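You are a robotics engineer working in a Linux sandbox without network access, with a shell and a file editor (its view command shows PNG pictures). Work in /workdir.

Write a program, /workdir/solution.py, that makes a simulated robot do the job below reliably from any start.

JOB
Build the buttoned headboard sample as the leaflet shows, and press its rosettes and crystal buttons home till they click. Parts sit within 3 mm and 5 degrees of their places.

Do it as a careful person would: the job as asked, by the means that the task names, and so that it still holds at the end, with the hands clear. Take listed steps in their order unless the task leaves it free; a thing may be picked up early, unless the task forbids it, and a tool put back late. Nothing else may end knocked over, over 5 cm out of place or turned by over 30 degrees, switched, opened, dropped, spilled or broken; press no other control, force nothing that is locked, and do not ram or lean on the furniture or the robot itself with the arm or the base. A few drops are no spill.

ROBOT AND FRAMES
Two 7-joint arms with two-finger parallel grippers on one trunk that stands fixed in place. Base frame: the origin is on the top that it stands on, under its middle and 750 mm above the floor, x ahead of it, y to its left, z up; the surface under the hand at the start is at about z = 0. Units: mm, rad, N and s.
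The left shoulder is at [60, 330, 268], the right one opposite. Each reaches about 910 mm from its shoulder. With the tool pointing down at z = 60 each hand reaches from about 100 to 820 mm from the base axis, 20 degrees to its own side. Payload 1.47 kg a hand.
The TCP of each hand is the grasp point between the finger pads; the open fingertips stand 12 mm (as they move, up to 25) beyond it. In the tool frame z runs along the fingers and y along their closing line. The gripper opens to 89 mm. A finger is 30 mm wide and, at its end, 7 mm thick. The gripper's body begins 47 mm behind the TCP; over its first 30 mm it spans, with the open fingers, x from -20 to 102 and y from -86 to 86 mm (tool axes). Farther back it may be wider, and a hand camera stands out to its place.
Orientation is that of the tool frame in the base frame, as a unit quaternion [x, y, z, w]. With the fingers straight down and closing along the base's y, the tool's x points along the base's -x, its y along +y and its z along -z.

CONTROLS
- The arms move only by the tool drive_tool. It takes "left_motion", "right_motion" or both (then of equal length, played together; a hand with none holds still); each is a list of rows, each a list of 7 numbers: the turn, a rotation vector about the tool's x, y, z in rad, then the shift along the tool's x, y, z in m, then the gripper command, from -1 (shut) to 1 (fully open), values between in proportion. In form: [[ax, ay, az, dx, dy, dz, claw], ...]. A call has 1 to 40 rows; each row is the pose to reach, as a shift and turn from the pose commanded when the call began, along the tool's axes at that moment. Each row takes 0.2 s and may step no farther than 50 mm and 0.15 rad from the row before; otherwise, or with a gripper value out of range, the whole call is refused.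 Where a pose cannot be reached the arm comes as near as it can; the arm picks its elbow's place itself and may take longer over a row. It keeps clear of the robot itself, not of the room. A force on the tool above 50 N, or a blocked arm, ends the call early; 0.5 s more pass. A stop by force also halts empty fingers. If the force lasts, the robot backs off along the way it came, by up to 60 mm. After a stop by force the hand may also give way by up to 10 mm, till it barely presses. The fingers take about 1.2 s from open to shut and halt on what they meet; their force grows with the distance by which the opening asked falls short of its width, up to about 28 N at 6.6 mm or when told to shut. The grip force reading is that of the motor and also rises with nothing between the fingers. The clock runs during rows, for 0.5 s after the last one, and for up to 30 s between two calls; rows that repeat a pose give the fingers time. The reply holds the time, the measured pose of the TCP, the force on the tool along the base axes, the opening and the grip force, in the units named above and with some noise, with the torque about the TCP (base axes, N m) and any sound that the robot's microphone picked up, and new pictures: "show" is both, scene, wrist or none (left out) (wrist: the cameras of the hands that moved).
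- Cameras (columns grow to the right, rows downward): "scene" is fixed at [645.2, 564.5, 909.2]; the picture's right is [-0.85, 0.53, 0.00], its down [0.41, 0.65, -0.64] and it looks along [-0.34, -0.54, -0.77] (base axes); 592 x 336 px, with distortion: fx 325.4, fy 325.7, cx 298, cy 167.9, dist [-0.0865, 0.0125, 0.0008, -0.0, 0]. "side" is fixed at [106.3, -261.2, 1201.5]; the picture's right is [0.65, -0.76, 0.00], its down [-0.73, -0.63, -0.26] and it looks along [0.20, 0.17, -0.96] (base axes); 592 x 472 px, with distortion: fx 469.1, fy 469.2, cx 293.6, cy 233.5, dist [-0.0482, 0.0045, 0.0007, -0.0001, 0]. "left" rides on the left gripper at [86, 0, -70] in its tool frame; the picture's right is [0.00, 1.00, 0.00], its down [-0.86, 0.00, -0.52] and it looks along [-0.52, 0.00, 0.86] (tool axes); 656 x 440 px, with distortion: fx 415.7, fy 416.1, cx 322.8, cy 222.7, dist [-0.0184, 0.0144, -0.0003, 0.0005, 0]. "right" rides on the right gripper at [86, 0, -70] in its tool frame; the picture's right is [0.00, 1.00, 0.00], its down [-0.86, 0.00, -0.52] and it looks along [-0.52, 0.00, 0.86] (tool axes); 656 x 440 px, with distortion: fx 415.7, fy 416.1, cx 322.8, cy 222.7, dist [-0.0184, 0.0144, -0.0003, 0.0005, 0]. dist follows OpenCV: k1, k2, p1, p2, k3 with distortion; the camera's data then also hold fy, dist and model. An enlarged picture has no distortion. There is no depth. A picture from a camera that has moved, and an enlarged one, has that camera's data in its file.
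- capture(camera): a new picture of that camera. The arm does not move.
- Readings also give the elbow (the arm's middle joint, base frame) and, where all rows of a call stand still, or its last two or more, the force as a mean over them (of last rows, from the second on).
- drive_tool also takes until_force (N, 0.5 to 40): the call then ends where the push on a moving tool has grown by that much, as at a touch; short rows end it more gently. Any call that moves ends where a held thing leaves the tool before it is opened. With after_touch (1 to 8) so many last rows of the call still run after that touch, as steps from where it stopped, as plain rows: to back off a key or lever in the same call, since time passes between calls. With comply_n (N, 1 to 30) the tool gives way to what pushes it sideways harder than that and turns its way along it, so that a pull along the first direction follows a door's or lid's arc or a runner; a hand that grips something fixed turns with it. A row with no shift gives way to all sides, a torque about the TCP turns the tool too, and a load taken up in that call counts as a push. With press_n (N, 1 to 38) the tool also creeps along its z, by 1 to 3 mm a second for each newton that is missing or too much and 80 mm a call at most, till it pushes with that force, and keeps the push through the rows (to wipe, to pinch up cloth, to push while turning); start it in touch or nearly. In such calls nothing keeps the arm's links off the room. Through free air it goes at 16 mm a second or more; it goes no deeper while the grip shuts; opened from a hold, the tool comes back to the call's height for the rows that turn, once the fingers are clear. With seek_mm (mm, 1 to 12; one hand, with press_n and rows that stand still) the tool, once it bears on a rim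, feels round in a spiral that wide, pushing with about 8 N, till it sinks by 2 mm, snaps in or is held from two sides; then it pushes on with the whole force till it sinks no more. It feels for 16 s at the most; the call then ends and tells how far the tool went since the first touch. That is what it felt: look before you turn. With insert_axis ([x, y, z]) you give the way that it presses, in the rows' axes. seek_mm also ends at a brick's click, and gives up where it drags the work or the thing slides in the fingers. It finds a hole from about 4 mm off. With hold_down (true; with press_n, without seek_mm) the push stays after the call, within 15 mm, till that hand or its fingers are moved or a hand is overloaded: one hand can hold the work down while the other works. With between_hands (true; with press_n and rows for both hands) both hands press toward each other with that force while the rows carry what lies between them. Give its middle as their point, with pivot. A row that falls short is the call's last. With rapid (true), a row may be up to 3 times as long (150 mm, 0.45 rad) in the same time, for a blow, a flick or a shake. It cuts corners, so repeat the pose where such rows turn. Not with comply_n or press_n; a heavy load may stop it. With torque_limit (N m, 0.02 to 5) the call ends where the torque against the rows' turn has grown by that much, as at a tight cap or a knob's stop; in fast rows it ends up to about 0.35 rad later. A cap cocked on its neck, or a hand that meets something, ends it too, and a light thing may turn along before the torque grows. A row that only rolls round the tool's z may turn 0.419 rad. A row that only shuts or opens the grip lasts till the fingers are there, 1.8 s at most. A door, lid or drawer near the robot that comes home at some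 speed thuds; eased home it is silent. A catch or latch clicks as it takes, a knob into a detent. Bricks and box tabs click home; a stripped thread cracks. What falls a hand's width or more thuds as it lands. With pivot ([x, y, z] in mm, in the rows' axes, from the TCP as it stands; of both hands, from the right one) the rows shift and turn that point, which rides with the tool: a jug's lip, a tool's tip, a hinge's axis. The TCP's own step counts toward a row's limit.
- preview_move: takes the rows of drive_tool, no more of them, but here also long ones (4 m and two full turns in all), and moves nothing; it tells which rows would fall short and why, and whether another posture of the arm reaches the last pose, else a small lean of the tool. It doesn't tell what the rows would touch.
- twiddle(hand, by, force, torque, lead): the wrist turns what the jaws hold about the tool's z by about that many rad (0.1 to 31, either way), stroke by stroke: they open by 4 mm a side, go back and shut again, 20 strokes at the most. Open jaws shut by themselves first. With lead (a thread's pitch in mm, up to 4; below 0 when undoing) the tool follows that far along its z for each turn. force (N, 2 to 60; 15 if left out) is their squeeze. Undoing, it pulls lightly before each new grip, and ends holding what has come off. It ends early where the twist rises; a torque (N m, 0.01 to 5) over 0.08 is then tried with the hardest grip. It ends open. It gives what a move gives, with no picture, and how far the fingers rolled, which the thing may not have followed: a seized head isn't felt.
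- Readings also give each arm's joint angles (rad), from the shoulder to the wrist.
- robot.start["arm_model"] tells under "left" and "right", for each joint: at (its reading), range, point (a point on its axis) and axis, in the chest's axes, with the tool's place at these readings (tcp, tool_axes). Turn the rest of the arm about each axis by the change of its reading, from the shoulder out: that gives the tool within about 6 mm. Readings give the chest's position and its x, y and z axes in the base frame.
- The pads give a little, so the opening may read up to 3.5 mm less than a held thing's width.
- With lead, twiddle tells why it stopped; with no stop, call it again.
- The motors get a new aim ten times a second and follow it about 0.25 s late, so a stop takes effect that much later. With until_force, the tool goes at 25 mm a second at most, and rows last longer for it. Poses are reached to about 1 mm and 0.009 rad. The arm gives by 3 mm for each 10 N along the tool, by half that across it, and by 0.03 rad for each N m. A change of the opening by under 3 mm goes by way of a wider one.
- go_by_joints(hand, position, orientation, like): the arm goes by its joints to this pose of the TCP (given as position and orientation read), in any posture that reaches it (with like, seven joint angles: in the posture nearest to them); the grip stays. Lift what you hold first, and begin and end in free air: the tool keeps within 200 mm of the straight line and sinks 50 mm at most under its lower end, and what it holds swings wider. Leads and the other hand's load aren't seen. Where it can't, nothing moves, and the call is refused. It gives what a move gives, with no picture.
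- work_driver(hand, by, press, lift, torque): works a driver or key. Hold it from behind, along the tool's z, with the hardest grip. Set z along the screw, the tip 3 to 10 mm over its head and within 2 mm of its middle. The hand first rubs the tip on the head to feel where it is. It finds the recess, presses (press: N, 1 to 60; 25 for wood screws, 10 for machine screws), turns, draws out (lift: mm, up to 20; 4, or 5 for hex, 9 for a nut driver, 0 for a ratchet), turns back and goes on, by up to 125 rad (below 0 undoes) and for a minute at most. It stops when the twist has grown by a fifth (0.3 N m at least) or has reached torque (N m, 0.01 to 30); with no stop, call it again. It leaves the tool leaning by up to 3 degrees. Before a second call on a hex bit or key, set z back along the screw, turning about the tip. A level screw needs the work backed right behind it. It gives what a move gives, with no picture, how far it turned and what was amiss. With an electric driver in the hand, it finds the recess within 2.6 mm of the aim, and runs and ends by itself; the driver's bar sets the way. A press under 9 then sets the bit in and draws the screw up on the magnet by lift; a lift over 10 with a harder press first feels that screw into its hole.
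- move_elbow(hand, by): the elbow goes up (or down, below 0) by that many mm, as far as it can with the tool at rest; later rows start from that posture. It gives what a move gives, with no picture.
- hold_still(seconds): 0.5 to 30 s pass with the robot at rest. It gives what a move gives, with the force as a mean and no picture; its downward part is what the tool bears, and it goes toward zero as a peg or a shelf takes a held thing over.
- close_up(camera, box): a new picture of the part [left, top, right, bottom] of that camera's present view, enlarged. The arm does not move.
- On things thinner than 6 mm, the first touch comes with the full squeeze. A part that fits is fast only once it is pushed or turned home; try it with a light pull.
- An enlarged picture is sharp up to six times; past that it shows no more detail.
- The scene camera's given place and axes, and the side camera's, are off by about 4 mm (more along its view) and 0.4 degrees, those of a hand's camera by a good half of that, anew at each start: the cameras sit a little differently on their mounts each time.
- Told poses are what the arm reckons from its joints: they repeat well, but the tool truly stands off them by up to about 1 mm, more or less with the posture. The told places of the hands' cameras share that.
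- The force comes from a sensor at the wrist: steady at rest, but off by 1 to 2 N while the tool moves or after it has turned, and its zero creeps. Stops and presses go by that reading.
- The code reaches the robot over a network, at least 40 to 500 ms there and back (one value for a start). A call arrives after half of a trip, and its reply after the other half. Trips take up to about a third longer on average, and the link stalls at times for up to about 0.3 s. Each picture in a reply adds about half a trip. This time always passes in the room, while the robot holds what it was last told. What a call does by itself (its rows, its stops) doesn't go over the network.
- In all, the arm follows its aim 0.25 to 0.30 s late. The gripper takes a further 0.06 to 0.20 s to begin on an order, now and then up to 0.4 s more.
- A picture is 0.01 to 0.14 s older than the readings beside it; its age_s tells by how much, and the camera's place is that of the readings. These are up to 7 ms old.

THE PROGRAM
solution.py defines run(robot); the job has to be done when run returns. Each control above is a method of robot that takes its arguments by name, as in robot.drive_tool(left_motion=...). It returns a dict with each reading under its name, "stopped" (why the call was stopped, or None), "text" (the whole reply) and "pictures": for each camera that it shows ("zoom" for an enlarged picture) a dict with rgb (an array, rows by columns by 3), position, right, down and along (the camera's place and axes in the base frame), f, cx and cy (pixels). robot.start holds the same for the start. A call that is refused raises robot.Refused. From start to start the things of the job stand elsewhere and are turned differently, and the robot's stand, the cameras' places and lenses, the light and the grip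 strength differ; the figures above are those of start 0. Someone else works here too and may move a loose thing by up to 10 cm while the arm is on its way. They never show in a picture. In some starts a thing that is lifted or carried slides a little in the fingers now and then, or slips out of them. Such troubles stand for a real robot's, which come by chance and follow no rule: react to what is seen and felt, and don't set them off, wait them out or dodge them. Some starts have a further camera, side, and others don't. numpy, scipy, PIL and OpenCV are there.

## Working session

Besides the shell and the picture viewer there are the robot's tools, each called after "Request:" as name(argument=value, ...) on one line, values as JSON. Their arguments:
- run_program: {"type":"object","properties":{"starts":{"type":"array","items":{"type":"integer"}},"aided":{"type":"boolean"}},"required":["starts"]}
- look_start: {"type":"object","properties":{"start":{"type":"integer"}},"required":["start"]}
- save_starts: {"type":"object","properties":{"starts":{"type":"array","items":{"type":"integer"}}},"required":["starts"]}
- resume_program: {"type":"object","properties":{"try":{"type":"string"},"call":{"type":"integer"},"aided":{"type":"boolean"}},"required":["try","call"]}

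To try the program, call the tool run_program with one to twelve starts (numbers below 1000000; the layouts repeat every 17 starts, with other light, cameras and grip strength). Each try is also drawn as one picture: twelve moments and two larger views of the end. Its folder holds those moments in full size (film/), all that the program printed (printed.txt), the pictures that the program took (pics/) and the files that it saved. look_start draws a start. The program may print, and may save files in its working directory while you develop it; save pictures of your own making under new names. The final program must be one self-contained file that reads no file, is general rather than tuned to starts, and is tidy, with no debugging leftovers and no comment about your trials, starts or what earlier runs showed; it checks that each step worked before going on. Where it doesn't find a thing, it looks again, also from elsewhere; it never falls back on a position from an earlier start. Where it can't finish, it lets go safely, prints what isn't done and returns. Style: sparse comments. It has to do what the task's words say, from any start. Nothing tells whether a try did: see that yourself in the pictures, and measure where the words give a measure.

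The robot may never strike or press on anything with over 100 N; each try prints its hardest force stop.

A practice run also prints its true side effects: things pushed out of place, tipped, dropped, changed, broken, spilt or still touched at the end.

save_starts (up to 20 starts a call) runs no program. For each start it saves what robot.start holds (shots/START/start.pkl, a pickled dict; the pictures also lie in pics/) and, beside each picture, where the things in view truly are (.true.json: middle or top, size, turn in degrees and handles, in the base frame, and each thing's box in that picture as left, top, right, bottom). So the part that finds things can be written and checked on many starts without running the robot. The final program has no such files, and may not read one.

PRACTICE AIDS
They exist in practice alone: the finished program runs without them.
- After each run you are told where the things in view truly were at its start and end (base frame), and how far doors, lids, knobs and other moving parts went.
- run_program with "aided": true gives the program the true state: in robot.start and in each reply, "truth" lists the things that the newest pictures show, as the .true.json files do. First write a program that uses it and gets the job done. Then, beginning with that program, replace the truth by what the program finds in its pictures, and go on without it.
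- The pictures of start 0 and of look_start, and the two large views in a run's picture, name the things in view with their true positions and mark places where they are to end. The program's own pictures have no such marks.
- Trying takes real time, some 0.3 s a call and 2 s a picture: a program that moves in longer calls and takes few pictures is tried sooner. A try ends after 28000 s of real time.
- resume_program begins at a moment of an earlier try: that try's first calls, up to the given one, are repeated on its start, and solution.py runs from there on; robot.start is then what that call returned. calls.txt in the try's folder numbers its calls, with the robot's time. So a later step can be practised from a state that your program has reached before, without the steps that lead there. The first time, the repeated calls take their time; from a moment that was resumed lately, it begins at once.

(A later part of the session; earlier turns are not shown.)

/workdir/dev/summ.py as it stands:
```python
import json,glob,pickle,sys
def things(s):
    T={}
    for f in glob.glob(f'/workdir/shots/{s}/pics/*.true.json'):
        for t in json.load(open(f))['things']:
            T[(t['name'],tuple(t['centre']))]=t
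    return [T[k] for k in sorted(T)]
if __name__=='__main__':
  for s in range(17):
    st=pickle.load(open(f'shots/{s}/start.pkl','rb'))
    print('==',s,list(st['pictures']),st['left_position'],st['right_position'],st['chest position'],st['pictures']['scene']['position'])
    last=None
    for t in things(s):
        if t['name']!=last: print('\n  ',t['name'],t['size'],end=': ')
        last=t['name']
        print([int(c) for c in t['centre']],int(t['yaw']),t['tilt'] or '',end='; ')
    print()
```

```bash
cd /workdir && cat dev/src/e_fit.py dev/src/f_find.py dev/src/g_arm.py
```

```text
# ---------------------------------------------------------------- fitting outlines to pictures

def within(hull, uv, margin):
    side = np.roll(hull, -1, 0) - hull
    outward = side[:, ::-1] * (1, -1) / (np.linalg.norm(side, axis=1, keepdims=True) + 1e-9)
    return (uv @ outward.T - (hull * outward).sum(1)).max(1) < margin


def outline(view, part, others=()):
    """Points on the part's visible silhouette and rims, and the picture's normals there."""
    solids = [apply(part.T, solid) for solid in part.shape.solids]
    points, tangents = [], []
    for solid in solids:
        uv = view.pix(solid).astype(np.float32)
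        a = cv2.convexHull(uv, returnPoints=False)[:, 0]
        b = np.roll(a, -1)
        way = np.r_[0, np.cumsum(np.linalg.norm(uv[b] - uv[a], axis=1).clip(1e-3, 900))]
        at = np.interp(np.arange(1, way[-1], np.clip(way[-1] / 160, 2, 7)), way, np.arange(len(way)))
        i = at.astype(int)
        along = solid[b[i]] - solid[a[i]]
        P = solid[a[i]] + (at - i)[:, None] * along
        shown = np.ones(len(P), bool)
        for other in solids:
            if other is not solid:
                shown &= ~within(view.hull(other), view.pix(P), -0.3)
        points.append(P[shown])
        tangents.append(along[shown])
    if part.T[:3, 2] @ (view.T[:3, 3] - part.middle) > 0:
        for x, y, z, r in part.shape.rims:
            spokes = ring(1, 0, n=24 if r < 8 else 48)
            points.append(apply(part.T, (x, y, z) + r * spokes))
            tangents.append(spokes @ (part.T[:3, :3] @ rz(PI / 2)).T)
    P, along = np.vstack(points + [np.zeros((0, 3))]), np.vstack(tangents + [np.zeros((0, 3))])
    uv = view.pix(P)
    shown = sample(view.clear, uv)[:, 0] > 0.99
    for other in others:
        if other is not part and apart(other.T, part.T) < 60 + (other.shape.size.max() + part.shape.size.max()) / 2:
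            for solid in other.shape.solids:
                solid = apply(other.T, solid)
                shown &= ~((P[:, 2] < solid[:, 2].max() - 1) & within(view.hull(solid), uv, 2))
    along = view.pix(P + along / np.linalg.norm(along, axis=1, keepdims=True) * 0.1) - uv
    return P[shown], (along[:, ::-1] * (1, -1) / (np.linalg.norm(along, axis=1, keepdims=True) + 1e-9))[shown]


def edge_strength(view, uv, normals, offsets):
    """How strongly the picture changes along each normal, at so many pixels from uv."""
    at = uv[:, None] + offsets[..., None] * normals[:, None]
    gx, gy = (sample(slope, at) for slope in view.slopes)
    across = ((gx * normals[:, None, :1] + gy * normals[:, None, 1:]) ** 2).sum(2)
    return across ** 1.5 / ((gx * gx + gy * gy).sum(2) + 1e-9)


def read_edges(views, parts, others, frame, span, reach):
    """For outline points: pixels moved by each freedom of `frame`, and the edge profile across the outline."""
    rates, profiles = [np.zeros((0, len(np.flatnonzero(span))))], [np.zeros((0, len(reach)))]
    for view, part in product(views, parts):
        P, normals = outline(view, part, others)
        if len(P):
            uv = view.pix(P)
            nudges = [frame @ twist(0.01 * step) @ inv(frame) for step in np.diag(span) if step.any()]
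            rates.append(np.stack([((view.pix(apply(D, P)) - uv) * normals).sum(1) * 100 for D in nudges], 1))
            profiles.append(edge_strength(view, uv, normals, np.tile(reach, (len(P), 1))))
    return np.vstack(rates), np.vstack(profiles)


def search_edges(rates, profiles):
    """The move, in units of the span, that lays most of the outline on edges."""
    rng, middle = np.random.default_rng(0), profiles.shape[1] // 2
    votes = profiles / (profiles + 0.03)
    best = np.zeros(rates.shape[1])
    spread = np.sqrt((rates ** 2).sum(1).mean())
    for scale in (1.0, 0.4, 0.15):
        field = gaussian_filter1d(votes, max(0.6, 0.09 * scale * spread), axis=1, mode='constant')
        moves = best + scale * rng.uniform(-1, 1, (1200, len(best))) * np.linspace(0, 1, 1200)[:, None] ** 0.15
        at = np.clip(np.rint(rates @ moves.T).astype(int) + middle, 0, 2 * middle)
        best = moves[(np.take_along_axis(field, at, 1).mean(0) - 0.01 * (moves ** 2).mean(1)).argmax()]
    return best


def fit(views, parts, span, others=(), frame=None, search=True):
    """Moves the parts as one onto the pictures' edges, by about `span` (shift and turn in `frame`) at the most.

    Returns the move, the share of the outline that then lies on edges, and the number of outline points in view.
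    """
    frame = pose(parts[0].middle) if frame is None else frame
    span, moved, share, count = np.array(span, float), np.zeros(6), 0.0, 0
    near = np.arange(-2.5, 2.6, 0.5)
    for stage in range(0 if search else 1, 4):
        D = frame @ twist(moved) @ inv(frame)
        shifted = {part: Part(part.kind, D @ part.T) for part in parts}
        rates, profiles = read_edges(views, shifted.values(), [shifted.get(p, p) for p in others], D @ frame, span,
                                     near if stage else np.arange(-48.0, 49))
        count = len(rates)
        if count < 20:
            return np.eye(4), 0.0, count
        if stage == 0:
            step = search_edges(rates[::1 + count // 700], profiles[::1 + count // 700])
        else:
            peak = (profiles * np.exp(-near ** 2 / 18))[:, 1:-1].argmax(1) + 1
            a, b, c = (profiles[np.arange(count), peak + k] for k in (-1, 0, 1))
            gap = near[peak] + 0.25 * np.clip((c - a) / np.maximum(2 * b - a - c, 1e-6), -1, 1)
            trust = b ** 2 / (b ** 2 + 0.02 ** 2) * ((b >= a) & (b >= c))
            step = np.zeros(rates.shape[1])
            for _ in range(6):
                weight = trust / (1 + ((gap - rates @ step) / 0.7) ** 2)
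                step = np.linalg.solve(rates.T @ (rates * weight[:, None]) + 4 * np.eye(len(step)),
                                       rates.T @ (weight * gap) - 4 * moved[span > 0] / span[span > 0])
            share = np.mean(trust / (1 + ((gap - rates @ step) / 1.5) ** 4))
        moved[span > 0] += step * span[span > 0]
    return frame @ twist(moved) @ inv(frame), share, count


# ---------------------------------------------------------------- finding things

CELL = 3.0
WALNUT, BEECH = ((0.075, -0.005), (0.36, 0.26)), ((0.14, 0.17), (0.36, 0.45))
TINTS = {'teal pad': ((-0.3, -0.05), (-0.75, -0.1)), 'pink pad': ((0.17, -0.08), (0.5, -0.12)), 'stile': WALNUT, 'rail': WALNUT,
         'rosette': BEECH, 'holder': BEECH, 'board': ((0.08, 0.2), (0.24, 0.42))}


def ramp(x, low, high):
    return np.clip((x - low) / (high - low), 0, 1)


def likeness(view, kind):
    """Per pixel, how much it looks like that kind: by its tint (from glared to deep), or for a crystal by its facets."""
    if kind not in view.layers:
        light, tint = view.tones
        colour = np.linalg.norm(tint, axis=2)
        if kind == 'button':
            facets = np.sqrt(np.abs(cv2.cornerMinEigenVal(light, 9)))
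            layer = ramp(facets, 0.012, 0.045) * ramp(cv2.blur(colour, (5, 5)), 0.3, 0.15)
        else:
            pale, deep = np.float32(TINTS[kind])
            depth = np.clip((tint - pale) @ (deep - pale) / ((deep - pale) ** 2).sum(), 0, 1)
            off = np.linalg.norm(tint - pale - depth[..., None] * (deep - pale), axis=2)
            layer = ramp(off / (0.03 + 0.25 * colour), 1.3, 0.8)
        view.layers[kind] = np.float32(layer)
    return view.layers[kind]


def unexplained(view, known):
    """Where the picture shows neither the fingers nor a thing already found."""
    mask = view.clear.copy()
    for part in known:
        for solid in part.shape.solids:
            solid = apply(part.T, solid)
            if apply(inv(view.T), solid)[:, 2].max() > 50:
                cv2.fillConvexPoly(mask, np.round(view.hull(solid)).astype(np.int32), 0)
    return mask


def plan_view(views, masks, kind, grid, heights):
    """How well the pictures agree that something of this kind fills the column between the heights, cell by cell."""
    total, weight = np.zeros(grid.shape[:2]), np.full(grid.shape[:2], 0.02)
    for view, mask in zip(views, masks):
        away = np.linalg.norm(grid - view.T[:3, 3], axis=2)
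        at = [view.pix(grid + (0, 0, z)) for z in heights]
        w = np.min([sample(mask, uv) for uv in at], 0) * (away < 700) * (300 / np.maximum(away, 200)) ** 2
        total += w * np.min([sample(likeness(view, kind), uv) for uv in at], 0)
        weight += w
    return np.float32(total / weight)


def template(kind, yaw):
    """Weights that favour the part's footprint and penalise the band around it."""
    length, width = SHAPES[kind].size[:2]
    n = int(np.hypot(length, width) / 2 / CELL) + 6
    x, y = np.mgrid[-n:n + 1, -n:n + 1] * CELL
    if kind in ROUND:
        r = np.hypot(x, y) - length / 2
        zones = (r < -4, (r > 5) & (r < 13))
    else:
        u, v = np.abs(x * np.cos(yaw) + y * np.sin(yaw)) - length / 2, np.abs(y * np.cos(yaw) - x * np.sin(yaw)) - width / 2
        zones = ((u < -2) & (v < -2), (u < 0) * v * (v > 0) * (v < 13), (v < 0) * u * (u > 0) * (u < 17))
    return np.float32(zones[0] / zones[0].sum() - sum(zone / zone.sum() for zone in zones[1:]) * 0.7 / (len(zones) - 1))


def peaks(score, least, most):
    tops = np.argwhere((score >= cv2.dilate(score, np.ones((9, 9)))) & (score > least))
    return sorted(map(tuple, tops), key=lambda at: -score[at])[:most]


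def best_views(views, masks, part, most=3):
    """The pictures that show most of the part, from near and from above, each with its mask."""
    points = apply(part.T, face(part.kind))
    rays = [view.T[:3, 3] - part.middle for view in views]
    worth = [max(0, sample(mask, view.pix(points)).mean() - 0.4) ** 2 * ray[2] / (ray @ ray)
             for view, mask, ray in zip(views, masks, rays)]
    return [(views[i], masks[i]) for i in np.argsort(worth)[::-1][:most] if worth[i] > max(worth) / 5 > 0]


@lru_cache(None)
def face(kind):
    length, width, height = SHAPES[kind].size
    if kind in ROUND:
        return turned((3, height - 3), (8, height - 4))
    return box(np.linspace(-0.48, 0.48, 25) * length, np.linspace(-0.3, 0.3, 4) * width, (0.6 * height,))


def resemblance(view, mask, part, least=0.6):
    """How far the part's face looks as it should, and stops where it should."""
    def alike(points, least):
        uv = view.pix(apply(part.T, points))
        shown = sample(mask, uv)
        return (shown * sample(likeness(view, part.kind), uv)).sum() / max(shown.sum(), least * len(uv))

    length, _, height = part.shape.size
    ends = [box(end * (length / 2 + np.arange(22, 41, 6)), (-8, 0, 8), (height / 2,)) for end in (-1, 1)]
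    return alike(face(part.kind), least) ** 2 * (1 - 0.5 * max(alike(end, 1) for end in ends) * (part.kind not in ROUND))


def confirm(views, masks, guess, known):
    """Fits a guess to each good picture in turn; gives the best fit, scored by the best two."""
    span = (7, 7, 0, 0, 0, 0 if guess.kind in ROUND else 0.05)
    fits = []
    for view, mask in best_views(views, masks, guess):
        D, share, _ = fit([view], [guess], span, known)
        part = Part(guess.kind, D @ guess.T)
        part.score = share * resemblance(view, mask, part)
        fits.append(part)
    if not fits:
        return Part(guess.kind, guess.T)
    best = max(fits, key=lambda part: part.score - 0.08 * fits.index(part))
    scores = sorted(part.score for part in fits)[-2:]
    return Part(guess.kind, best.T, guess.score * (np.mean(scores) + scores[-1]) / 2 * (0.85 if len(fits) == 1 else 1))


def find(views, wanted, known, low, high):
    """The wanted things (kinds, with repeats) that lie between the corners `low` and `high`, apart from those known."""
    x, y = np.mgrid[low[0]:high[0]:CELL, low[1]:high[1]:CELL]
    grid = np.dstack([x, y, 0 * x])
    hiding = [part for part in known if 'button' not in wanted or part.kind == 'button' or part.shape.size[2] > 50]
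    masks = [unexplained(view, hiding) for view in views]
    guesses = []
    for kind in set(wanted):
        top = SHAPES[kind].size[2]
        if kind == 'button':
            cases = [(z, 0, plan_view(views, masks, kind, grid, (z + 45,)) * (0.95 if z else 1)) for z in (-26, 0, 6)]
        else:
            seen = plan_view(views, masks, kind, grid, (0.2 * top, 0.9 * top))
            cases = [(0, yaw, seen) for yaw in np.radians(np.arange(-90, 90, 180 if kind in ROUND else 3))]
        scores = np.array([cv2.filter2D(seen, -1, template(kind, yaw), borderType=cv2.BORDER_CONSTANT) for _, yaw, seen in cases])
        for at in peaks(scores.max(0), 0.3, 2 * len(wanted) + 6):
            z, yaw, _ = cases[scores[:, at[0], at[1]].argmax()]
            guesses.append(Part(kind, flat(x[at], y[at], z, yaw), scores[:, at[0], at[1]].max()))
    found, wanted = [], list(wanted)
    rated = [(confirm(views, masks, guess, known), guess, 0) for guess in guesses]
    while rated:
        rated.sort(key=lambda entry: entry[0].score)
        part, guess, rated_at = rated.pop()
        if part.score < 0.1 or part.kind not in wanted:
            continue
        if rated_at < len(found):
            rated.append((confirm(views, masks, guess, known + found), guess, len(found)))
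        else:
            found.append(part)
            masks = [mask * unexplained(view, [part]) for view, mask in zip(views, masks)]
    return found


def find_leaflet(views, board):
    """The leaflet leans on its stand behind the board."""
    guesses = []
    for x, y in product((145, 170), (-45, 0, 45)):
        leaflet = Part('leaflet', pose(board.T[:3, 3] + (x, y, 0), ry(PI / 6)))
        facing = [view for view in views if apply(inv(view.T), leaflet.T[:3, 3])[2] > 100]
        D, share, _ = fit(facing, [leaflet], (14, 25, 0, 0, 0, 0.09), frame=pose(leaflet.T[:3, 3]))
        guesses.append(Part('leaflet', D @ leaflet.T, share))
    best = max(guesses, key=lambda leaflet: leaflet.score)
    return best if best.score > 0.4 else Part('leaflet', pose(board.T[:3, 3] + (145, 0, 0), ry(PI / 6)))


def in_sight(camera, spots):
    """Which spots a hand's camera would see well from this pose, past its fingers and the robot's columns."""
    d = apply(inv(camera), spots)
    u, v = np.abs(d[:, 0]) / np.maximum(d[:, 2], 1), d[:, 1] / np.maximum(d[:, 2], 1)
    shown = (u < 0.7) & (np.abs(v) < 0.46) & ((u > 0.2) | (v < 0.06)) & (np.linalg.norm(d, axis=1) < 580)
    rays = spots[:, :2] - camera[:2, 3]
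    for column in ROBOT[:3]:
        to = column.T[:2, 3] - camera[:2, 3]
        nearest = np.clip(rays @ to / (rays ** 2).sum(1), 0, 1)[:, None] * rays
        shown &= np.linalg.norm(nearest - to, axis=1) > 68
    return shown


# ---------------------------------------------------------------- arms

UPPER_ARM, FOREARM, WRIST = np.array([52.5, 0, 293.0]), np.array([-77.5, 0, 342.5]), np.array([-76.0, 0, 246.8])
FLANGE = np.diag([-1.0, -1.0, 1.0])


class Arm:
    """Kinematics of one arm, and the choice among the postures that reach a pose."""

    def __init__(self, model, chest):
        self.shoulder = np.array(model['point'][0]) + np.round(chest)
        self.low, self.high = np.array(model['range']).T
        up = np.sign(model['axis'][0][2])
        self.sign = np.array([up, 1, up, 1, up, 1, up])

    def joints_at(self, q):
        """Elbow, wrist and the tool's axes and place for joint angles q."""
        q = (q * self.sign).T
        upper = rz(q[0]) @ ry(q[1]) @ rz(q[2])
        fore = upper @ ry(q[3])
        hand = fore @ rz(q[4]) @ ry(q[5])
        elbow = self.shoulder + upper @ UPPER_ARM
        wrist = elbow + fore @ FOREARM
        return elbow, wrist, hand @ rz(q[6]) @ FLANGE, wrist + hand @ WRIST

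    def postures(self, T):
        q7 = np.radians(np.arange(-171, 172, 3.0))
        hand = T[:3, :3] @ FLANGE @ rz(-q7)
        wrist = T[:3, 3] - self.shoulder - hand @ WRIST
        a, b = np.linalg.norm(UPPER_ARM), np.linalg.norm(FOREARM)
        bend = ((wrist ** 2).sum(1) - a * a - b * b) / (2 * a * b)
        q4 = np.arccos(np.clip(bend, -1, 1)) + np.arctan2(*UPPER_ARM[::2]) - np.arctan2(*FOREARM[::2])
        in_fore = ry(-q4) @ UPPER_ARM + FOREARM
        in_hand = np.einsum('nji,nj->ni', hand, wrist)
        ok = np.tile((np.abs(bend) < 0.985) & (np.abs(in_hand[:, 1]) < np.abs(in_fore[:, 0])), 2)
        if not ok.any():
            return np.zeros((0, 7))
        q5 = np.arcsin(np.clip(-in_hand[:, 1] / in_fore[:, 0], -1, 1))
        q5 = np.r_[q5, wrap(PI - q5)][ok]
        q4, q7, hand, in_fore, in_hand = (np.concatenate([v, v])[ok] for v in (q4, q7, hand, in_fore, in_hand))
        q6 = wrap(np.arctan2(np.cos(q5) * in_fore[:, 0], in_fore[:, 2]) - np.arctan2(in_hand[:, 0], in_hand[:, 2]))
        upper = hand @ ry(-q6) @ rz(-q5) @ ry(-q4)
        k = np.where(upper[:, 2, 0] < 0, 1.0, -1.0)
        q1, q3 = np.arctan2(k * upper[:, 1, 2], k * upper[:, 0, 2]), np.arctan2(k * upper[:, 2, 1], -k * upper[:, 2, 0])
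        q = np.stack([q1, k * np.arccos(np.clip(upper[:, 2, 2], -1, 1)), q3, q4, q5, q6, q7], 1) * self.sign
        return q[((q > self.low + 0.05) & (q < self.high - 0.05)).all(1)]

    def strain(self, q):
        elbow, wrist, _, _ = self.joints_at(q)
        e, w = (elbow - self.shoulder).T, (wrist - self.shoulder).T
        sideways = (e[0] * w[1] - e[1] * w[0]) / np.maximum(np.hypot(w[0], w[1]), 1)
        near_end = np.maximum(0, 0.35 - np.minimum(q - self.low, self.high - q))
        return ((sideways / 130) ** 2 + 15 * (near_end ** 2).sum(1) + 0.15 * q[:, 2] ** 2 + 0.8 * (np.abs(q[:, 4]) > 1.5)
                + 20 * np.maximum(0, 0.95 - q[:, 3]) ** 2 + 20 * np.maximum(0, 0.3 - np.abs(q[:, 5])) ** 2
                + np.maximum(0, 100 - e[2]) / 20 + 3 * np.maximum(0, -0.8 - q[:, 1]))

    def best_posture(self, T, then=None):
        """The easiest posture at T (from which the tool can go straight on to `then`), and its strain."""
        first = self.postures(T) if np.linalg.norm(T[:3, 3] - self.shoulder) < 900 else ()
        last = self.postures(then) if then is not None and len(first) else first
        if not len(last):
            return None, np.inf
        steps = np.linalg.norm(first[:, None] - last[None], axis=2)
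        strain = (self.strain(first) + self.strain(last)[steps.argmin(1)]) / 2 + 8 * np.maximum(0, steps.min(1) - 0.9)
        return first[strain.argmin()], strain.min()
```

Request:
run_program(starts=[0], aided=true)

```text
start 0: the program ran to its end; ended at 708 s after 459 calls; force stops 0; side effects: none; picture: runs/010_start0/film.png
truly, at the start (base frame, mm): plywood backboard middle [479.0, -83.0, 24.0], turned -89.0 degrees; short stile middle [442.0, -285.0, 9.0], turned -3.0 degrees; long rail middle [436.0, -424.0, 9.0], turned -1.0 degrees; short stile middle [427.0, -358.0, 9.0], turned 9.0 degrees; long rail middle [434.0, -528.0, 9.0], turned -171.0 degrees; pink velvet pad middle [347.0, 173.0, 13.0], turned -5.0 degrees; teal velvet pad middle [258.0, 198.0, 13.0], turned -2.0 degrees; teal velvet pad middle [444.0, 176.0, 13.0], turned -4.0 degrees; pink velvet pad middle [552.0, 171.0, 13.0], turned 2.0 degrees; corner rosette middle [367.0, 300.0, 9.0], turned -26.0 degrees; corner rosette middle [633.0, 211.0, 9.0], turned -122.0 degrees; corner rosette middle [450.0, 320.0, 9.0], turned 154.0 degrees; corner rosette middle [222.0, 374.0, 9.0], turned -35.0 degrees; crystal stud button middle [265.0, 74.0, 25.0], turned 54.0 degrees; crystal stud button middle [161.0, -13.0, 25.0], turned 102.0 degrees; crystal stud button middle [184.0, -280.0, 25.0], turned -139.0 degrees
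truly, at the end (base frame, mm): plywood backboard middle [479.0, -83.0, 24.0], turned -89.0 degrees; short stile middle [477.0, 46.0, 27.0], turned 1.0 degrees; long rail middle [577.0, -82.0, 27.0], turned 91.0 degrees; short stile middle [480.0, -212.0, 27.0], turned 1.0 degrees; long rail middle [380.0, -84.0, 27.0], turned -89.0 degrees; pink velvet pad middle [347.0, 173.0, 13.0], turned -5.0 degrees; teal velvet pad middle [258.0, 198.0, 13.0], turned -2.0 degrees; teal velvet pad middle [444.0, 176.0, 13.0], turned -4.0 degrees; pink velvet pad middle [552.0, 171.0, 13.0], turned 2.0 degrees; corner rosette middle [378.0, 45.0, 47.0], turned -56.0 degrees; corner rosette middle [386.0, -222.0, 51.0], turned 88.0 degrees; corner rosette middle [450.0, 320.0, 9.0], turned 154.0 degrees; corner rosette middle [169.0, 300.0, 9.0], turned -38.0 degrees; crystal stud button middle [265.0, 74.0, 25.0], turned 54.0 degrees; crystal stud button middle [161.0, -13.0, 25.0], turned 102.0 degrees; crystal stud button middle [184.0, -280.0, 25.0], turned -139.0 degrees
300.8 160. ] [ 1.4  0.7 -0.1  1.3  0.2  1.2  1.3] it found no way there; nothing moved
[354] via [179.1 114.3 300. ]
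[355] refused [182.1 300.8 160. ] [ 1.4  0.7 -0.1  1.3  0.2  1.2  1.3] it found no way there; nothing moved
[355] via [328.7 -61.3 300. ]
[356] refused [182.1 300.8 160. ] [ 1.4  0.7 -0.1  1.3  0.2  1.2  1.3] it found no way there; nothing moved
[356] via [ 504.3 -210.9  300. ]
[357] refused [182.1 300.8 160. ] [ 1.4  0.7 -0.1  1.3  0.2  1.2  1.3] it found no way there; nothing moved
[357] via [385.3  -4.7 300. ]
[358] refused [182.1 300.8 160. ] [ 1.4  0.7 -0.1  1.3  0.2  1.2  1.3] it found no way there; nothing moved
[358] via [179.1 114.3 300. ]
[359] refused [182.1 300.8 160. ] [ 1.4  0.7 -0.1  1.3  0.2  1.2  1.3] it found no way there; nothing moved
[359] via [328.7 -61.3 300. ]
[360] refused [182.1 300.8 160. ] [ 1.4  0.7 -0.1  1.3  0.2  1.2  1.3] it found no way there; nothing moved
[360] via [ 458.4 -100.   300. ]
[361] refused [182.1 300.8 160. ] [ 1.4  0.7 -0.1  1.3  0.2  1.2  1.3] it found no way there; nothing moved
[361] via [290.   68.4 300. ]
[362] refused [182.1 300.8 160. ] [ 1.4  0.7 -0.1  1.3  0.2  1.2  1.3] it found no way there; nothing moved
[362] via [ 389.1 -140.   300. ]
[363] refused [182.1 300.8 160. ] [ 1.4  0.7 -0.1  1.3  0.2  1.2  1.3] it found no way there; nothing moved
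[363] via [250.   -0.9 300. ]
[364] refused [182.1 300.8 160. ] [ 1.4  0.7 -0.1  1.3  0.2  1.2  1.3] it found no way there; nothing moved
[364] via [ 458.4 -100.   300. ]
[365] refused [182.1 300.8 160. ] [ 1.4  0.7 -0.1  1.3  0.2  1.2  1.3] it found no way there; nothing moved
[365] via [290.   68.4 300. ]
[366] refused [182.1 300.8 160. ] [ 1.4  0.7 -0.1  1.3  0.2  1.2  1.3] it found no way there; nothing moved
[366] via [ 389.1 -140.   300. ]
[367] refused [182.1 300.8 160. ] [ 1.4  0.7 -0.1  1.3  0.2  1.2  1.3] it found no way there; nothing moved
[367] via [250.   -0.9 300. ]
[368] refused [182.1 300.8 160. ] [ 1.4  0.7 -0.1  1.3  0.2  1.2  1.3] it found no way there; nothing moved
[368] via [ 504.3 -210.9  300. ]
[369] refused [182.1 300.8 160. ] [ 1.4  0.7 -0.1  1.3  0.2  1.2  1.3] it found no way there; nothing moved
[369] via [ 504.3 -449.1  300. ]
[370] refused [182.1 300.8 160. ] [ 1.4  0.7 -0.1  1.3  0.2  1.2  1.3] it found no way there; nothing moved
[370] via [179.1 114.3 300. ]
[371] refused [182.1 300.8 160. ] [ 1.4  0.7 -0.1  1.3  0.2  1.2  1.3] it found no way there; nothing moved
rosette: no free way
not done: rosette
cpu 41
```

```bash
cd /workdir && grep -v -E 'refused|via ' runs/010_start0/printed.txt | cut -c1-220; grep -c refused runs/010_start0/printed.txt
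```

```text
[16] survey (200, -300) (620, 480) 6 uncovered 0.0
[22] calibrated right [ 1.1  0.3 -0.5] [-0.9  3.1  0.8] 0.13764557272910405
[29] calibrated left [ 0.2 -0.2  1.3] [-0.5 -0.2 -0.3] 0.11446387079635077
[70] survey (-40, np.float64(-722.7696062229535)) (np.float64(811.3087984832417), np.float64(557.2303937770465)) 20 uncovered 0.01383327266108482
[70] board [479.1 -82.8   0. ] 0.007896436424537667 leaflet [621.3 -92.1   0. ] holder [ 279.5 -120.1   12.8]
[70]   found pink pad [551.8 171.2  12.5] 0.88 0.0 True
[70]   found teal pad [444.7 175.6  12.5] 0.88 0.0 True
[70]   found pink pad [347.3 172.9  12.5] 0.85 0.0 True
[70]   found teal pad [258.5 198.9  12.5] 0.82 0.0 True
[70]   found rail [ 432.9 -528.4    9. ] 0.81 0.0 True
[70]   found stile [ 425.7 -358.3    9. ] 0.76 0.0 True
[70]   found stile [ 440.9 -285.2    9. ] 0.74 0.0 True
[70]   found rail [ 435.  -424.2    9. ] 0.74 0.0 True
[70]   found rosette [449.6 319.8   9. ] 0.65 0.0 True
[70]   found rosette [222.4 376.    9. ] 0.63 0.0 True
[70]   found rosette [366.4 299.    9. ] 0.63 0.0 True
[70]   found rosette [633.  210.9   9. ] 0.59 0.0 True
[70]   found rosette [745.1 542.    9. ] 0.2 0.0 False
[70]   found rosette [520.9 545.2   9. ] 0.18 0.0 False
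[70]   found rosette [443.8 545.2   9. ] 0.15 0.0 False
[70]   found rosette [190.4 545.    9. ] 0.15 0.0 False
[70]   found rosette [106.9 547.4   9. ] 0.15 0.0 False
[70]   found rosette [ 68.2 546.6   9. ] 0.15 0.0 False
[70]   found rosette [399.9 545.8   9. ] 0.14 0.0 False
[70]   found rosette [ 13.9 548.7   9. ] 0.13 0.0 False
[70]   found rosette [337.9 546.    9. ] 0.11 0.0 False
[70]   found button [ 258.1 -362.2   40.2] 0.57 0.0 True
[70]   found button [ 193.6 -171.8   40.2] 0.56 0.0 True
[70]   found button [265.   74.5  40.2] 0.55 0.0 True
[70]   found button [ 184.8 -281.2   40.2] 0.53 0.0 True
[70]   found button [133.7 115.8  40.2] 0.52 0.0 True
[70]   found button [ 253.8 -120.4   40.2] 0.51 0.0 True
[70]   found button [160.5 -12.8  40.2] 0.51 0.0 True
[70]   found button [152.8  40.1  40.2] 0.47 0.0 True
[70]   found button [778.6  62.9  14.2] 0.25 0.0 False
[70]   found button [ 793.  -217.3   40.2] 0.25 0.0 False
[70]   found button [   2.2 -308.7   14.2] 0.22 0.0 False
[70]   found button [  0.1 308.4  14.2] 0.16 0.0 False
[70]   found button [718.   76.   40.2] 0.15 0.0 False
[70]   found button [ 792.2 -298.3   40.2] 0.12 0.0 False
[70] pick right stile [ 440.9 -285.2    9. ] cost 0.0 tilt 0.00 48 [ 0.1 -0.2  0.1  2.5  0.   0.9  0.2]
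[73] locate stile [ 441.3 -285.3    9. ] moved [ 0.3 -0.1  0. ] share 0.75 alike 0.76 n 173
[75] locate stile [ 441.5 -285.4    9. ] moved [ 0.3 -0.2  0. ] share 0.77 alike 0.76 n 334
[77] at grasp [ 0.4 -0.  -0. ]
[83] in hand stile [-2.9  0.3  0.4] turn [0.4 2.1 1.4] share 0.84 n 65
[83] track [-1.3 -0.6  0.1] [ 0.7 -0.2  0.5] share 0.86 n 136
[89] stop text: stopped in row 9 (right hand): the force on the tool changed by as much as was asked; the commanded pose now lies on the row's line, as far along as the tool got
[89] insert stile off [0.  0.2] height 28.2 release -1.0 push [-0.8 -0.4  2.3] True []
[91] insert stile off [0.6 0.3] height 28.3 release -1.0 push [0.  0.1 1.2] True []
[93] insert stile off [0. 0.] height 28.4 release -1.0 push [-0.6 -0.1  0.9] True []
[95] insert stile off [-1.1 -0.4] height 26.8 release -1.0 push [-0.4  0.   0.8] True []
[97] insert stile off [0.1 0.2] height 27.2 release -1.0 push [-0.4  0.   0.6] True []
[99] insert stile off [0.2 0.4] height 27.0 release -1.0 push [-0.8 -0.4  0.9] True []
[104] track [-0.1 -0.2 -0.4] [0.7 0.4 0.8] share 0.83 n 206
[104] inspect stile [-1.1 -0.1 -0.8] [ 0.3 -9.7 -2.2] share 0.78 n 147 []
[104] pick right stile [ 425.7 -358.3    9. ] cost 0.0 tilt 0.00 48 [-0.  -0.3 -0.1  2.5 -0.   0.9 -0.2]
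[107] locate stile [ 426.5 -358.5    9. ] moved [ 0.8 -0.2  0. ] share 0.79 alike 1.00 n 172
[109] locate stile [ 426.6 -358.6    9. ] moved [ 0.  -0.1  0. ] share 0.81 alike 1.00 n 333
[112] at grasp [ 0.3 -0.2 -0.3]
[118] in hand stile [-2.8  0.4  0.5] turn [0.5 1.3 0.4] share 0.91 n 67
[118] track [0.7 0.5 0.4] [ 1.  -1.  -1.7] share 0.79 n 124
[121] insert stile off [0.1 0.2] height 28.3 release -1.0 push [0.  0.3 0.5] True []
[123] insert stile off [-0.4 -0.5] height 28.4 release -1.0 push [-0.1  0.   0.5] True []
[125] insert stile off [-0.1  0.2] height 28.3 release -1.0 push [0.2 0.2 0.6] True []
[127] insert stile off [ 0.  -0.5] height 28.3 release -1.0 push [ 0.  -0.1  1.1] True []
[129] insert stile off [-0.7  0.3] height 27.7 release -1.0 push [-0.9  0.   0.4] True []
[131] insert stile off [0.  0.1] height 26.8 release -1.0 push [-1.5  0.1  0.8] True []
[136] track [-0.1 -0.2  0.2] [-0.4 -0.   1.7] share 0.82 n 191
[136] inspect stile [-0.8 -0.1 -1. ] [-4.  -6.8 -2.3] share 0.81 n 146 []
[136] pick right rail [ 435.  -424.2    9. ] cost 0.0 tilt 0.00 48 [-0.1 -0.2 -0.1  2.4 -0.   0.9 -0.2]
[139] locate rail [ 435.9 -424.3    9. ] moved [ 1.  -0.1  0. ] share 0.79 alike 1.00 n 151
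[141] locate rail [ 436.  -424.5    9. ] moved [ 0.1 -0.2  0. ] share 0.81 alike 1.00 n 305
[142] at grasp [ 0.3 -0.1  0.6]
[148] in hand rail [-0.   0.3  0.6] turn [ 0.3 -1.2  1.9] share 0.89 n 65
[148] track [ 0.  -0.2 -0.1] [-2.9  1.   1. ] share 0.83 n 128
[153] insert rail off [0.4 0.2] height 4.5 release -1.0 push [0.  0.4 1.4] True []
[155] insert rail off [ 0.2 -0. ] height 1.8 release -1.0 push [-0.5 -0.4  1.2] True []
[157] insert rail off [-0.2 -0.2] height -0.3 release -1.0 push [-0.2  0.2  2.5] False []
[161] track [-0.5  0.5  0. ] [ 2.   0.6 -0.1] share 0.78 n 226
[161] inspect rail [-0.  -0.2 -0.9] [-0.5  5.   0.6] share 0.83 n 160 []
[162] pick right rail [ 432.9 -528.4    9. ] cost 0.0 tilt 0.00 48 [-0.2 -0.1 -0.3  2.3 -0.   0.9  2.5]
[165] locate rail [ 432.7 -528.     9. ] moved [-0.2  0.4  0. ] share 0.85 alike 1.00 n 151
[167] locate rail [ 432.6 -527.9    9. ] moved [-0.1  0.1  0. ] share 0.86 alike 1.00 n 304
[168] at grasp [-0.5  0.1  0.1]
[174] in hand rail [-0.   0.3  0.3] turn [0.3 4.6 2.9] share 0.84 n 68
[174] track [ 0.1  0.4 -0.4] [2.6 1.1 1.4] share 0.86 n 139
[180] insert rail off [-0.1 -1. ] height 18.2 release -1.0 push [ 0.5 -0.1  0.7] True []
[182] insert rail off [0.3 0.1] height 18.4 release -1.0 push [-0.1 -0.3  1.2] True []
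[184] insert rail off [0.1 0. ] height 17.8 release -1.0 push [ 0.2 -0.4  0.2] True []
[186] insert rail off [-0.2  0.2] height 8.1 release -1.0 push [0.  0.2 0.6] True []
[188] insert rail off [-0.1  0. ] height 9.1 release -1.0 push [0.2 0.  0.8] True []
[190] insert rail off [ 0.3 -0.1] height 9.1 release -1.0 push [-0.3  0.   0.7] True []
[195] track [ 0.1 -0.2 -0.4] [ 1.3  1.  -2. ] share 0.82 n 243
[195] inspect rail [-0.4  0.3  3.6] [  0.1 -28.3  -1. ] share 0.87 n 156 []
[196] pick left rosette [633.  210.9   9. ] cost 0.4 tilt 0.00 44 [ 0.2  0.4  0.   1.6 -0.   1.1  1.8]
[200] locate rosette [633.4 212.6   9. ] moved [0.4 1.7 0. ] share 0.72 alike 1.00 n 183
[202] locate rosette [633.6 213.7   9. ] moved [0.2 1.1 0. ] share 0.45 alike 1.00 n 421
[206] at grasp [-0.3 -0.2 -0.1]
[212] in hand rosette [-6.6  0.1  6.3] turn [ 1. 43.  0.] share 0.64 n 184
[212] track [ 1.   0.2 -0.3] [2.7 4.5 1.4] share 0.79 n 353
[218] insert rosette off [-0.2 -0.6] height 4.7 release 2.5 push [-0.6  1.3  3.9] False []
[222] track [ 0.3 -0.4  0.2] [ 0.3  0.8 -1.9] share 0.84 n 453
[222] inspect rosette [ 1.9 -4.7 -3.5] [ 2.1  1.4 -0. ] share 0.52 n 161 []
[225] press height 10.2 [-0.4  0.2  1.1] []
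[227] pick left rosette [366.4 299.    9. ] cost 0.1 tilt 0.00 44 [ 0.1 -0.5 -0.   2.7 -0.   0.9  1.7]
[230] locate rosette [367.2 301.1   9. ] moved [0.9 2.2 0. ] share 0.73 alike 1.00 n 183
[232] locate rosette [367.7 302.    9. ] moved [0.5 0.9 0. ] share 0.49 alike 1.00 n 421
[234] at grasp [-0.1  0.4  1.1]
[240] in hand rosette [-5.2  0.2  5.3] turn [ 10.5 -43.2   0. ] share 0.58 n 178
[240] track [-0.2 -0.5  0.2] [-0.9  0.3  1.4] share 0.81 n 387
[244] insert rosette off [ 0.2 -0.6] height 5.8 release 2.5 push [0.  0.  0.9] True []
[246] insert rosette off [-0.3 -0.3] height 5.9 release 2.5 push [-0.3  0.   0.8] True []
[248] insert rosette off [0.3 0. ] height 5.9 release 2.5 push [-0.4 -0.1  0.8] True []
[250] insert rosette off [0.3 0.1] height 5.8 release 2.5 push [0.  0.  0.3] True []
[252] insert rosette off [ 0.  -0.4] height 5.7 release 2.5 push [-0.2 -0.1  0.6] True []
[254] insert rosette off [ 0.1 -0. ] height 5.7 release 2.5 push [-0.3 -0.2  0.7] True []
[259] track [-0.2  0.  -0.1] [-0.3  2.  -1.6] share 0.86 n 458
[259] inspect rosette [ 1.3 -0.3  0.8] [ 1.6 -6.4 -0. ] share 0.60 n 196 []
[262] press height 2.4 [0.3 0.1 0.4] []
[264] pick right rosette [222.4 376.    9. ] cost 1.2 tilt 0.15 44 [ 1.3  0.8 -0.   1.   0.1  1.1 -0.3]
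rosette: no free way
[292] pick right rosette [222.4 376.    9. ] cost 0.9 tilt 0.15 44 [ 1.4  0.9 -0.1  1.   0.2  1.2 -0.6]
[305] locate rosette [222.1 374.9   9. ] moved [-0.2 -1.2  0. ] share 0.68 alike 1.00 n 178
[307] locate rosette [222.1 374.8   9. ] moved [ 0. -0.  0.] share 0.35 alike 1.00 n 408
[318] survey [ -7.9 144.9] [452.1 556.5] 4 uncovered 0.0125
[318]   found teal pad [257.8 198.6  12.5] 0.74 0.0 True
[318]   found rosette [171.  300.8   9. ] 0.62 0.0 True
[318]   found rosette [444.2 545.2   9. ] 0.26 0.0 False
[318]   found rosette [308.5 543.6   9. ] 0.1 0.0 False
rosette: the rosette isn't where it was
[320] pick right rosette [171.  300.8   9. ] cost 0.9 tilt 0.15 44 [ 1.3  0.6 -0.   1.4  0.2  1.1  1.8]
rosette: no free way
[346] pick right rosette [171.  300.8   9. ] cost 0.9 tilt 0.15 44 [ 1.4  0.7 -0.1  1.3  0.2  1.2  1.3]
rosette: no free way
not done: rosette
cpu 41
87
```

View /workdir/runs/010_start0/film.png

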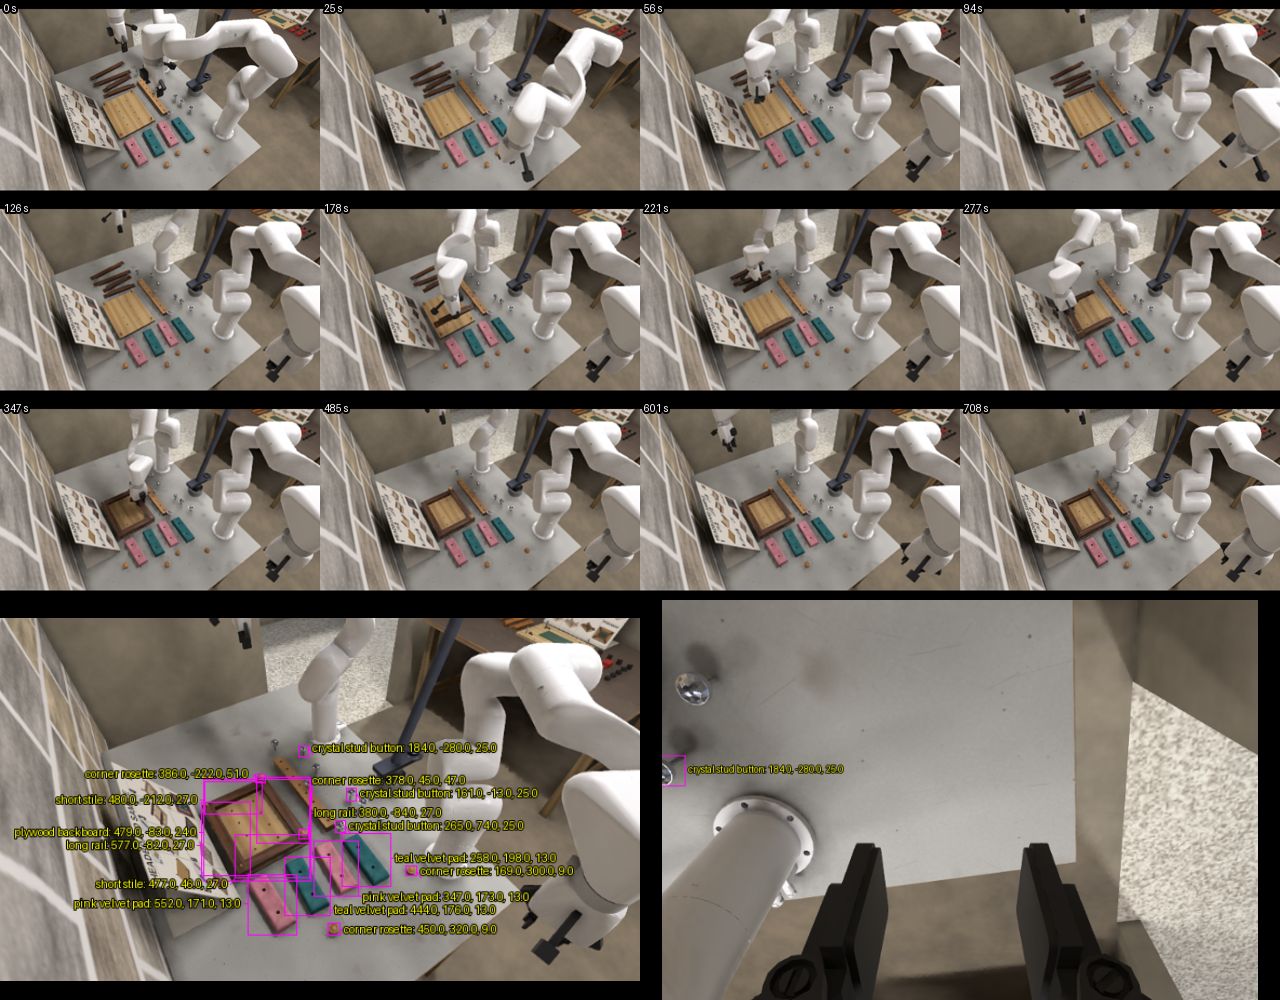

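```bash
cd /workdir && ls runs/010_start0/pics | grep png | tr '\n' ' '; cat dev/data.py; cat dev/mont.py; sed -n 80,100p runs/010_start0/calls.txt | cut -c1-200
```

```text
000_left.png 000_right.png 000_scene.png 000_side.png 006_left.png 009_left.png 011_left.png 014_left.png 019_right.png 022_right.png 025_right.png 027_right.png 030_right.png 034_left.png 037_left.png 039_left.png 042_left.png 044_left.png 046_left.png 049_left.png 052_left.png 054_left.png 056_left.png 059_left.png 061_left.png 065_right.png 067_right.png 070_right.png 073_right.png 075_right.png 077_right.png 079_right.png 082_right.png 084_right.png 086_right.png 089_right.png 093_right.png 095_right.png 105_right.png 128_right.png 132_right.png 134_right.png 144_right.png 164_right.png 167_right.png 170_right.png 178_right.png 192_right.png 196_right.png 199_right.png 207_right.png 229_right.png 235_left.png 237_left.png 248_left.png 258_left.png 267_left.png 269_left.png 278_left.png 298_left.png 382_right.png 385_right.png 390_left.png 392_left.png 394_left.png 396_left.png import os; os.environ["OMP_NUM_THREADS"]=os.environ["OPENBLAS_NUM_THREADS"]="1"
import glob,json,pickle,sys,cv2,numpy as np
sys.path.insert(0,'/workdir/dev')
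from sol import *
from summ import things
np.set_printoptions(precision=2,suppress=True,linewidth=170)
KIND={'plywood backboard':'board','short stile':'stile','long rail':'rail','pink velvet pad':'pink pad','teal velvet pad':'teal pad','corner rosette':'rosette','crystal stud button':'button'}
def load(path):
    d=json.load(open(path+'.json')); d['rgb']=cv2.imread(path+'.png')[...,::-1].copy(); return d
def views(run,opening=2.2):
    out=[]; off={'left':np.eye(4),'right':np.eye(4)}
    for f in sorted(glob.glob(f'/workdir/runs/{run}/pics/*.png')):
        n=f.split('/')[-1]
        if n.startswith('000') or n[4:-4] not in off: continue
        v=View(load(f[:-4]),off[n[4:-4]],opening); v.name=n[:-4]; v.hand=n[4:-4]; out.append(v)
    return out
def truth(s):
    out=[]
    for t in things(s%17):
        k=KIND.get(t['name'])
        if k is None: print('unknown',t['name']); continue
        c=t['centre']; out.append((k,np.array(c,float),t['yaw'],t['tilt'],t['size']))
    return out
def tparts(s):
    out=[]
    for k,c,yaw,tilt,size in truth(s):
        a=np.radians(yaw)+(PI/2 if k=='board' or 'pad' in k else 0)
        out.append(Part(k,flat(c[0],c[1],(c[2]-25 if k=='button' else 0),a)))
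    return out
def overlay(v,parts,others=(),k=2,crop=False,pad=25):
    im=cv2.resize(v.rgb[...,::-1],None,fx=k,fy=k,interpolation=cv2.INTER_CUBIC).copy(); U=[]
    for p in parts:
        P,n=outline(v,p,others); uv=v.pix(P); U.append(uv)
        for u in uv: cv2.circle(im,tuple(np.round(((u+.5)*k-.5)*16).astype(int)),12,(0,255,0),-1,cv2.LINE_AA,4)
    if crop:
        U=np.vstack(U)
        if not len(U): return np.zeros((10,10,3),np.uint8)
        a=np.maximum((U.min(0)-pad)*k,0).astype(int); b=((U.max(0)+pad)*k).astype(int); im=im[a[1]:b[1],a[0]:b[0]]
    return im
def sheet(ims,cols=4,w=320,h=None,labels=None,name='/workdir/dev/m.png'):
    h=h or w; rows=(len(ims)+cols-1)//cols; out=np.zeros((rows*h,cols*w,3),np.uint8)
    for i,im in enumerate(ims):
        k=min(w/im.shape[1],h/im.shape[0]); im=cv2.resize(im,(max(1,int(im.shape[1]*k)),max(1,int(im.shape[0]*k))),interpolation=cv2.INTER_AREA if k<1 else cv2.INTER_CUBIC)
        y,x=i//cols*h,i%cols*w; out[y:y+im.shape[0],x:x+im.shape[1]]=im
        if labels: cv2.putText(out,str(labels[i]),(x+2,y+12),cv2.FONT_HERSHEY_SIMPLEX,.42,(0,255,255),1,cv2.LINE_AA)
    cv2.imwrite(name,out)
def calibrated(s,run='009'):
    V=views(f'{run}_start{s}'); b=[p for p in tparts(s) if p.kind=='board'][0]
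    for h in ('left','right'):
        C=[v for v in V if v.hand==h][-3:]; seen=[]
        for v in C:
            D,q,n=fit([v],[b],(8,8,0,0,0,.04)); p=Part('board',D@b.T)
            D,q,n=fit([v],[p],(3,3,4,.01,.01,.01)); p=Part('board',D@p.T)
            X=np.array([(x,y,18) for x,y in SOCKETS+DOWELS]); uv=v.pix(apply(p.T,X)); ok=sample(v.clear,uv)[:,0]>.99
            seen.append((v,X[ok],uv[ok],q))
        def res(x):
            C[0].offset[:]=twist(x[:6]); T=b.T@flat(x[6],x[7],0,x[8])
            return np.concatenate([(v.pix(apply(T,X))-uv).ravel() for v,X,uv,q in seen]+[x[:3]/10,x[3:6]/.02])
        x=least_squares(res,np.zeros(9),x_scale=[1,1,1,.003,.003,.003,1,1,.01]).x; res(x)
    for v in V: v.__dict__.pop('clear',None)
    return V,Part('board',b.T@flat(x[6],x[7],0,x[8]))
cv2.setNumThreads(1)
def mosaic(V,lo,hi,z=12,res=1.5,parts=(),fn=lambda v:v.rgb[...,::-1]):
    X,Y=np.meshgrid(np.arange(hi[0],lo[0],-res),np.arange(hi[1],lo[1],-res),indexing='ij'); G=np.dstack([X,Y,X*0+z])
    best=np.zeros(X.shape); im=np.zeros(X.shape+(3,),np.uint8)
    for v in V:
        uv=v.pix(G); d=np.linalg.norm(G-v.T[:3,3],axis=2); w=(sample(v.clear,uv)>.99)*(v.T[2,3]/d)*(apply(inv(v.T),G)[...,2]>50)
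        m=w>best; a=sample(np.ascontiguousarray(fn(v)),uv); im[m]=a[m] if a.ndim==3 else (a[m]*255)[:,None]; best[m]=w[m]
    for p in parts:
        P=apply(p.T,p.shape.points); uv=np.c_[(hi[1]-P[:,1])/res,(hi[0]-P[:,0])/res].astype(np.float32)
        cv2.polylines(im,[np.round(cv2.convexHull(uv)).astype(np.int32)],True,(0,255,0),1)
    return im
import sys,cv2,numpy as np,os
def mont(files,out,cols=3,w=656,h=444):
    ims=[]
    for f in files:
        im=cv2.imread(f) if isinstance(f,str) else f
        s=min(w/im.shape[1],h/im.shape[0])
        im=cv2.resize(im,None,fx=s,fy=s,interpolation=cv2.INTER_AREA if s<1 else cv2.INTER_CUBIC)
        c=np.zeros((h,w,3),np.uint8); c[:im.shape[0],:im.shape[1]]=im[:h,:w]
        if isinstance(f,str): cv2.putText(c,os.path.basename(f)[:-4],(4,16),0,0.5,(0,255,255),1)
        ims.append(c)
    while len(ims)%cols: ims.append(ims[0]*0)
    cv2.imwrite(out,np.vstack([np.hstack(ims[i:i+cols]) for i in range(0,len(ims),cols)]))
if __name__=='__main__':
    cols=int(sys.argv[1]); w=int(sys.argv[2])
    mont(sys.argv[3:],'/workdir/dev/m.png',cols,w,int(w*444/656))
80 176.7 s drive_tool
81 178.2 s go_by_joints
82 180.8 s drive_tool
83 180.9 s capture
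84 182.4 s drive_tool
85 183.2 s drive_tool
86 184.0 s drive_tool
87 184.8 s drive_tool
88 185.6 s drive_tool
89 188.1 s drive_tool
90 188.9 s drive_tool
91 190.6 s drive_tool
92 191.4 s drive_tool
93 193.1 s drive_tool
94 193.9 s drive_tool
95 195.7 s drive_tool
96 196.5 s drive_tool
97 198.0 s drive_tool
98 198.8 s drive_tool
99 200.4 s drive_tool
100 201.2 s drive_tool
```

```bash
cd /workdir && df -h . | tail -1; du -sh runs; cd runs/010_start0/pics && python3 /workdir/dev/mont.py 3 640 093_right.png 095_right.png 105_right.png 235_left.png 237_left.png 248_left.png; cat 105_right.json
```

```text
/dev/vda        252G  1.7G   80G   3% /
246M	runs
{"position": [562.9, 46.7, 184.8], "right": [0.0138, -0.9999, 0.0011], "down": [-0.8561, -0.0113, 0.5167], "along": [-0.5166, -0.0081, -0.8562], "f": 415.7, "cx": 322.8, "cy": 222.7, "fy": 416.1, "dist": [-0.0184, 0.0144, -0.0003, 0.0005, 0], "model": "radial", "age_s": 0.036}
```

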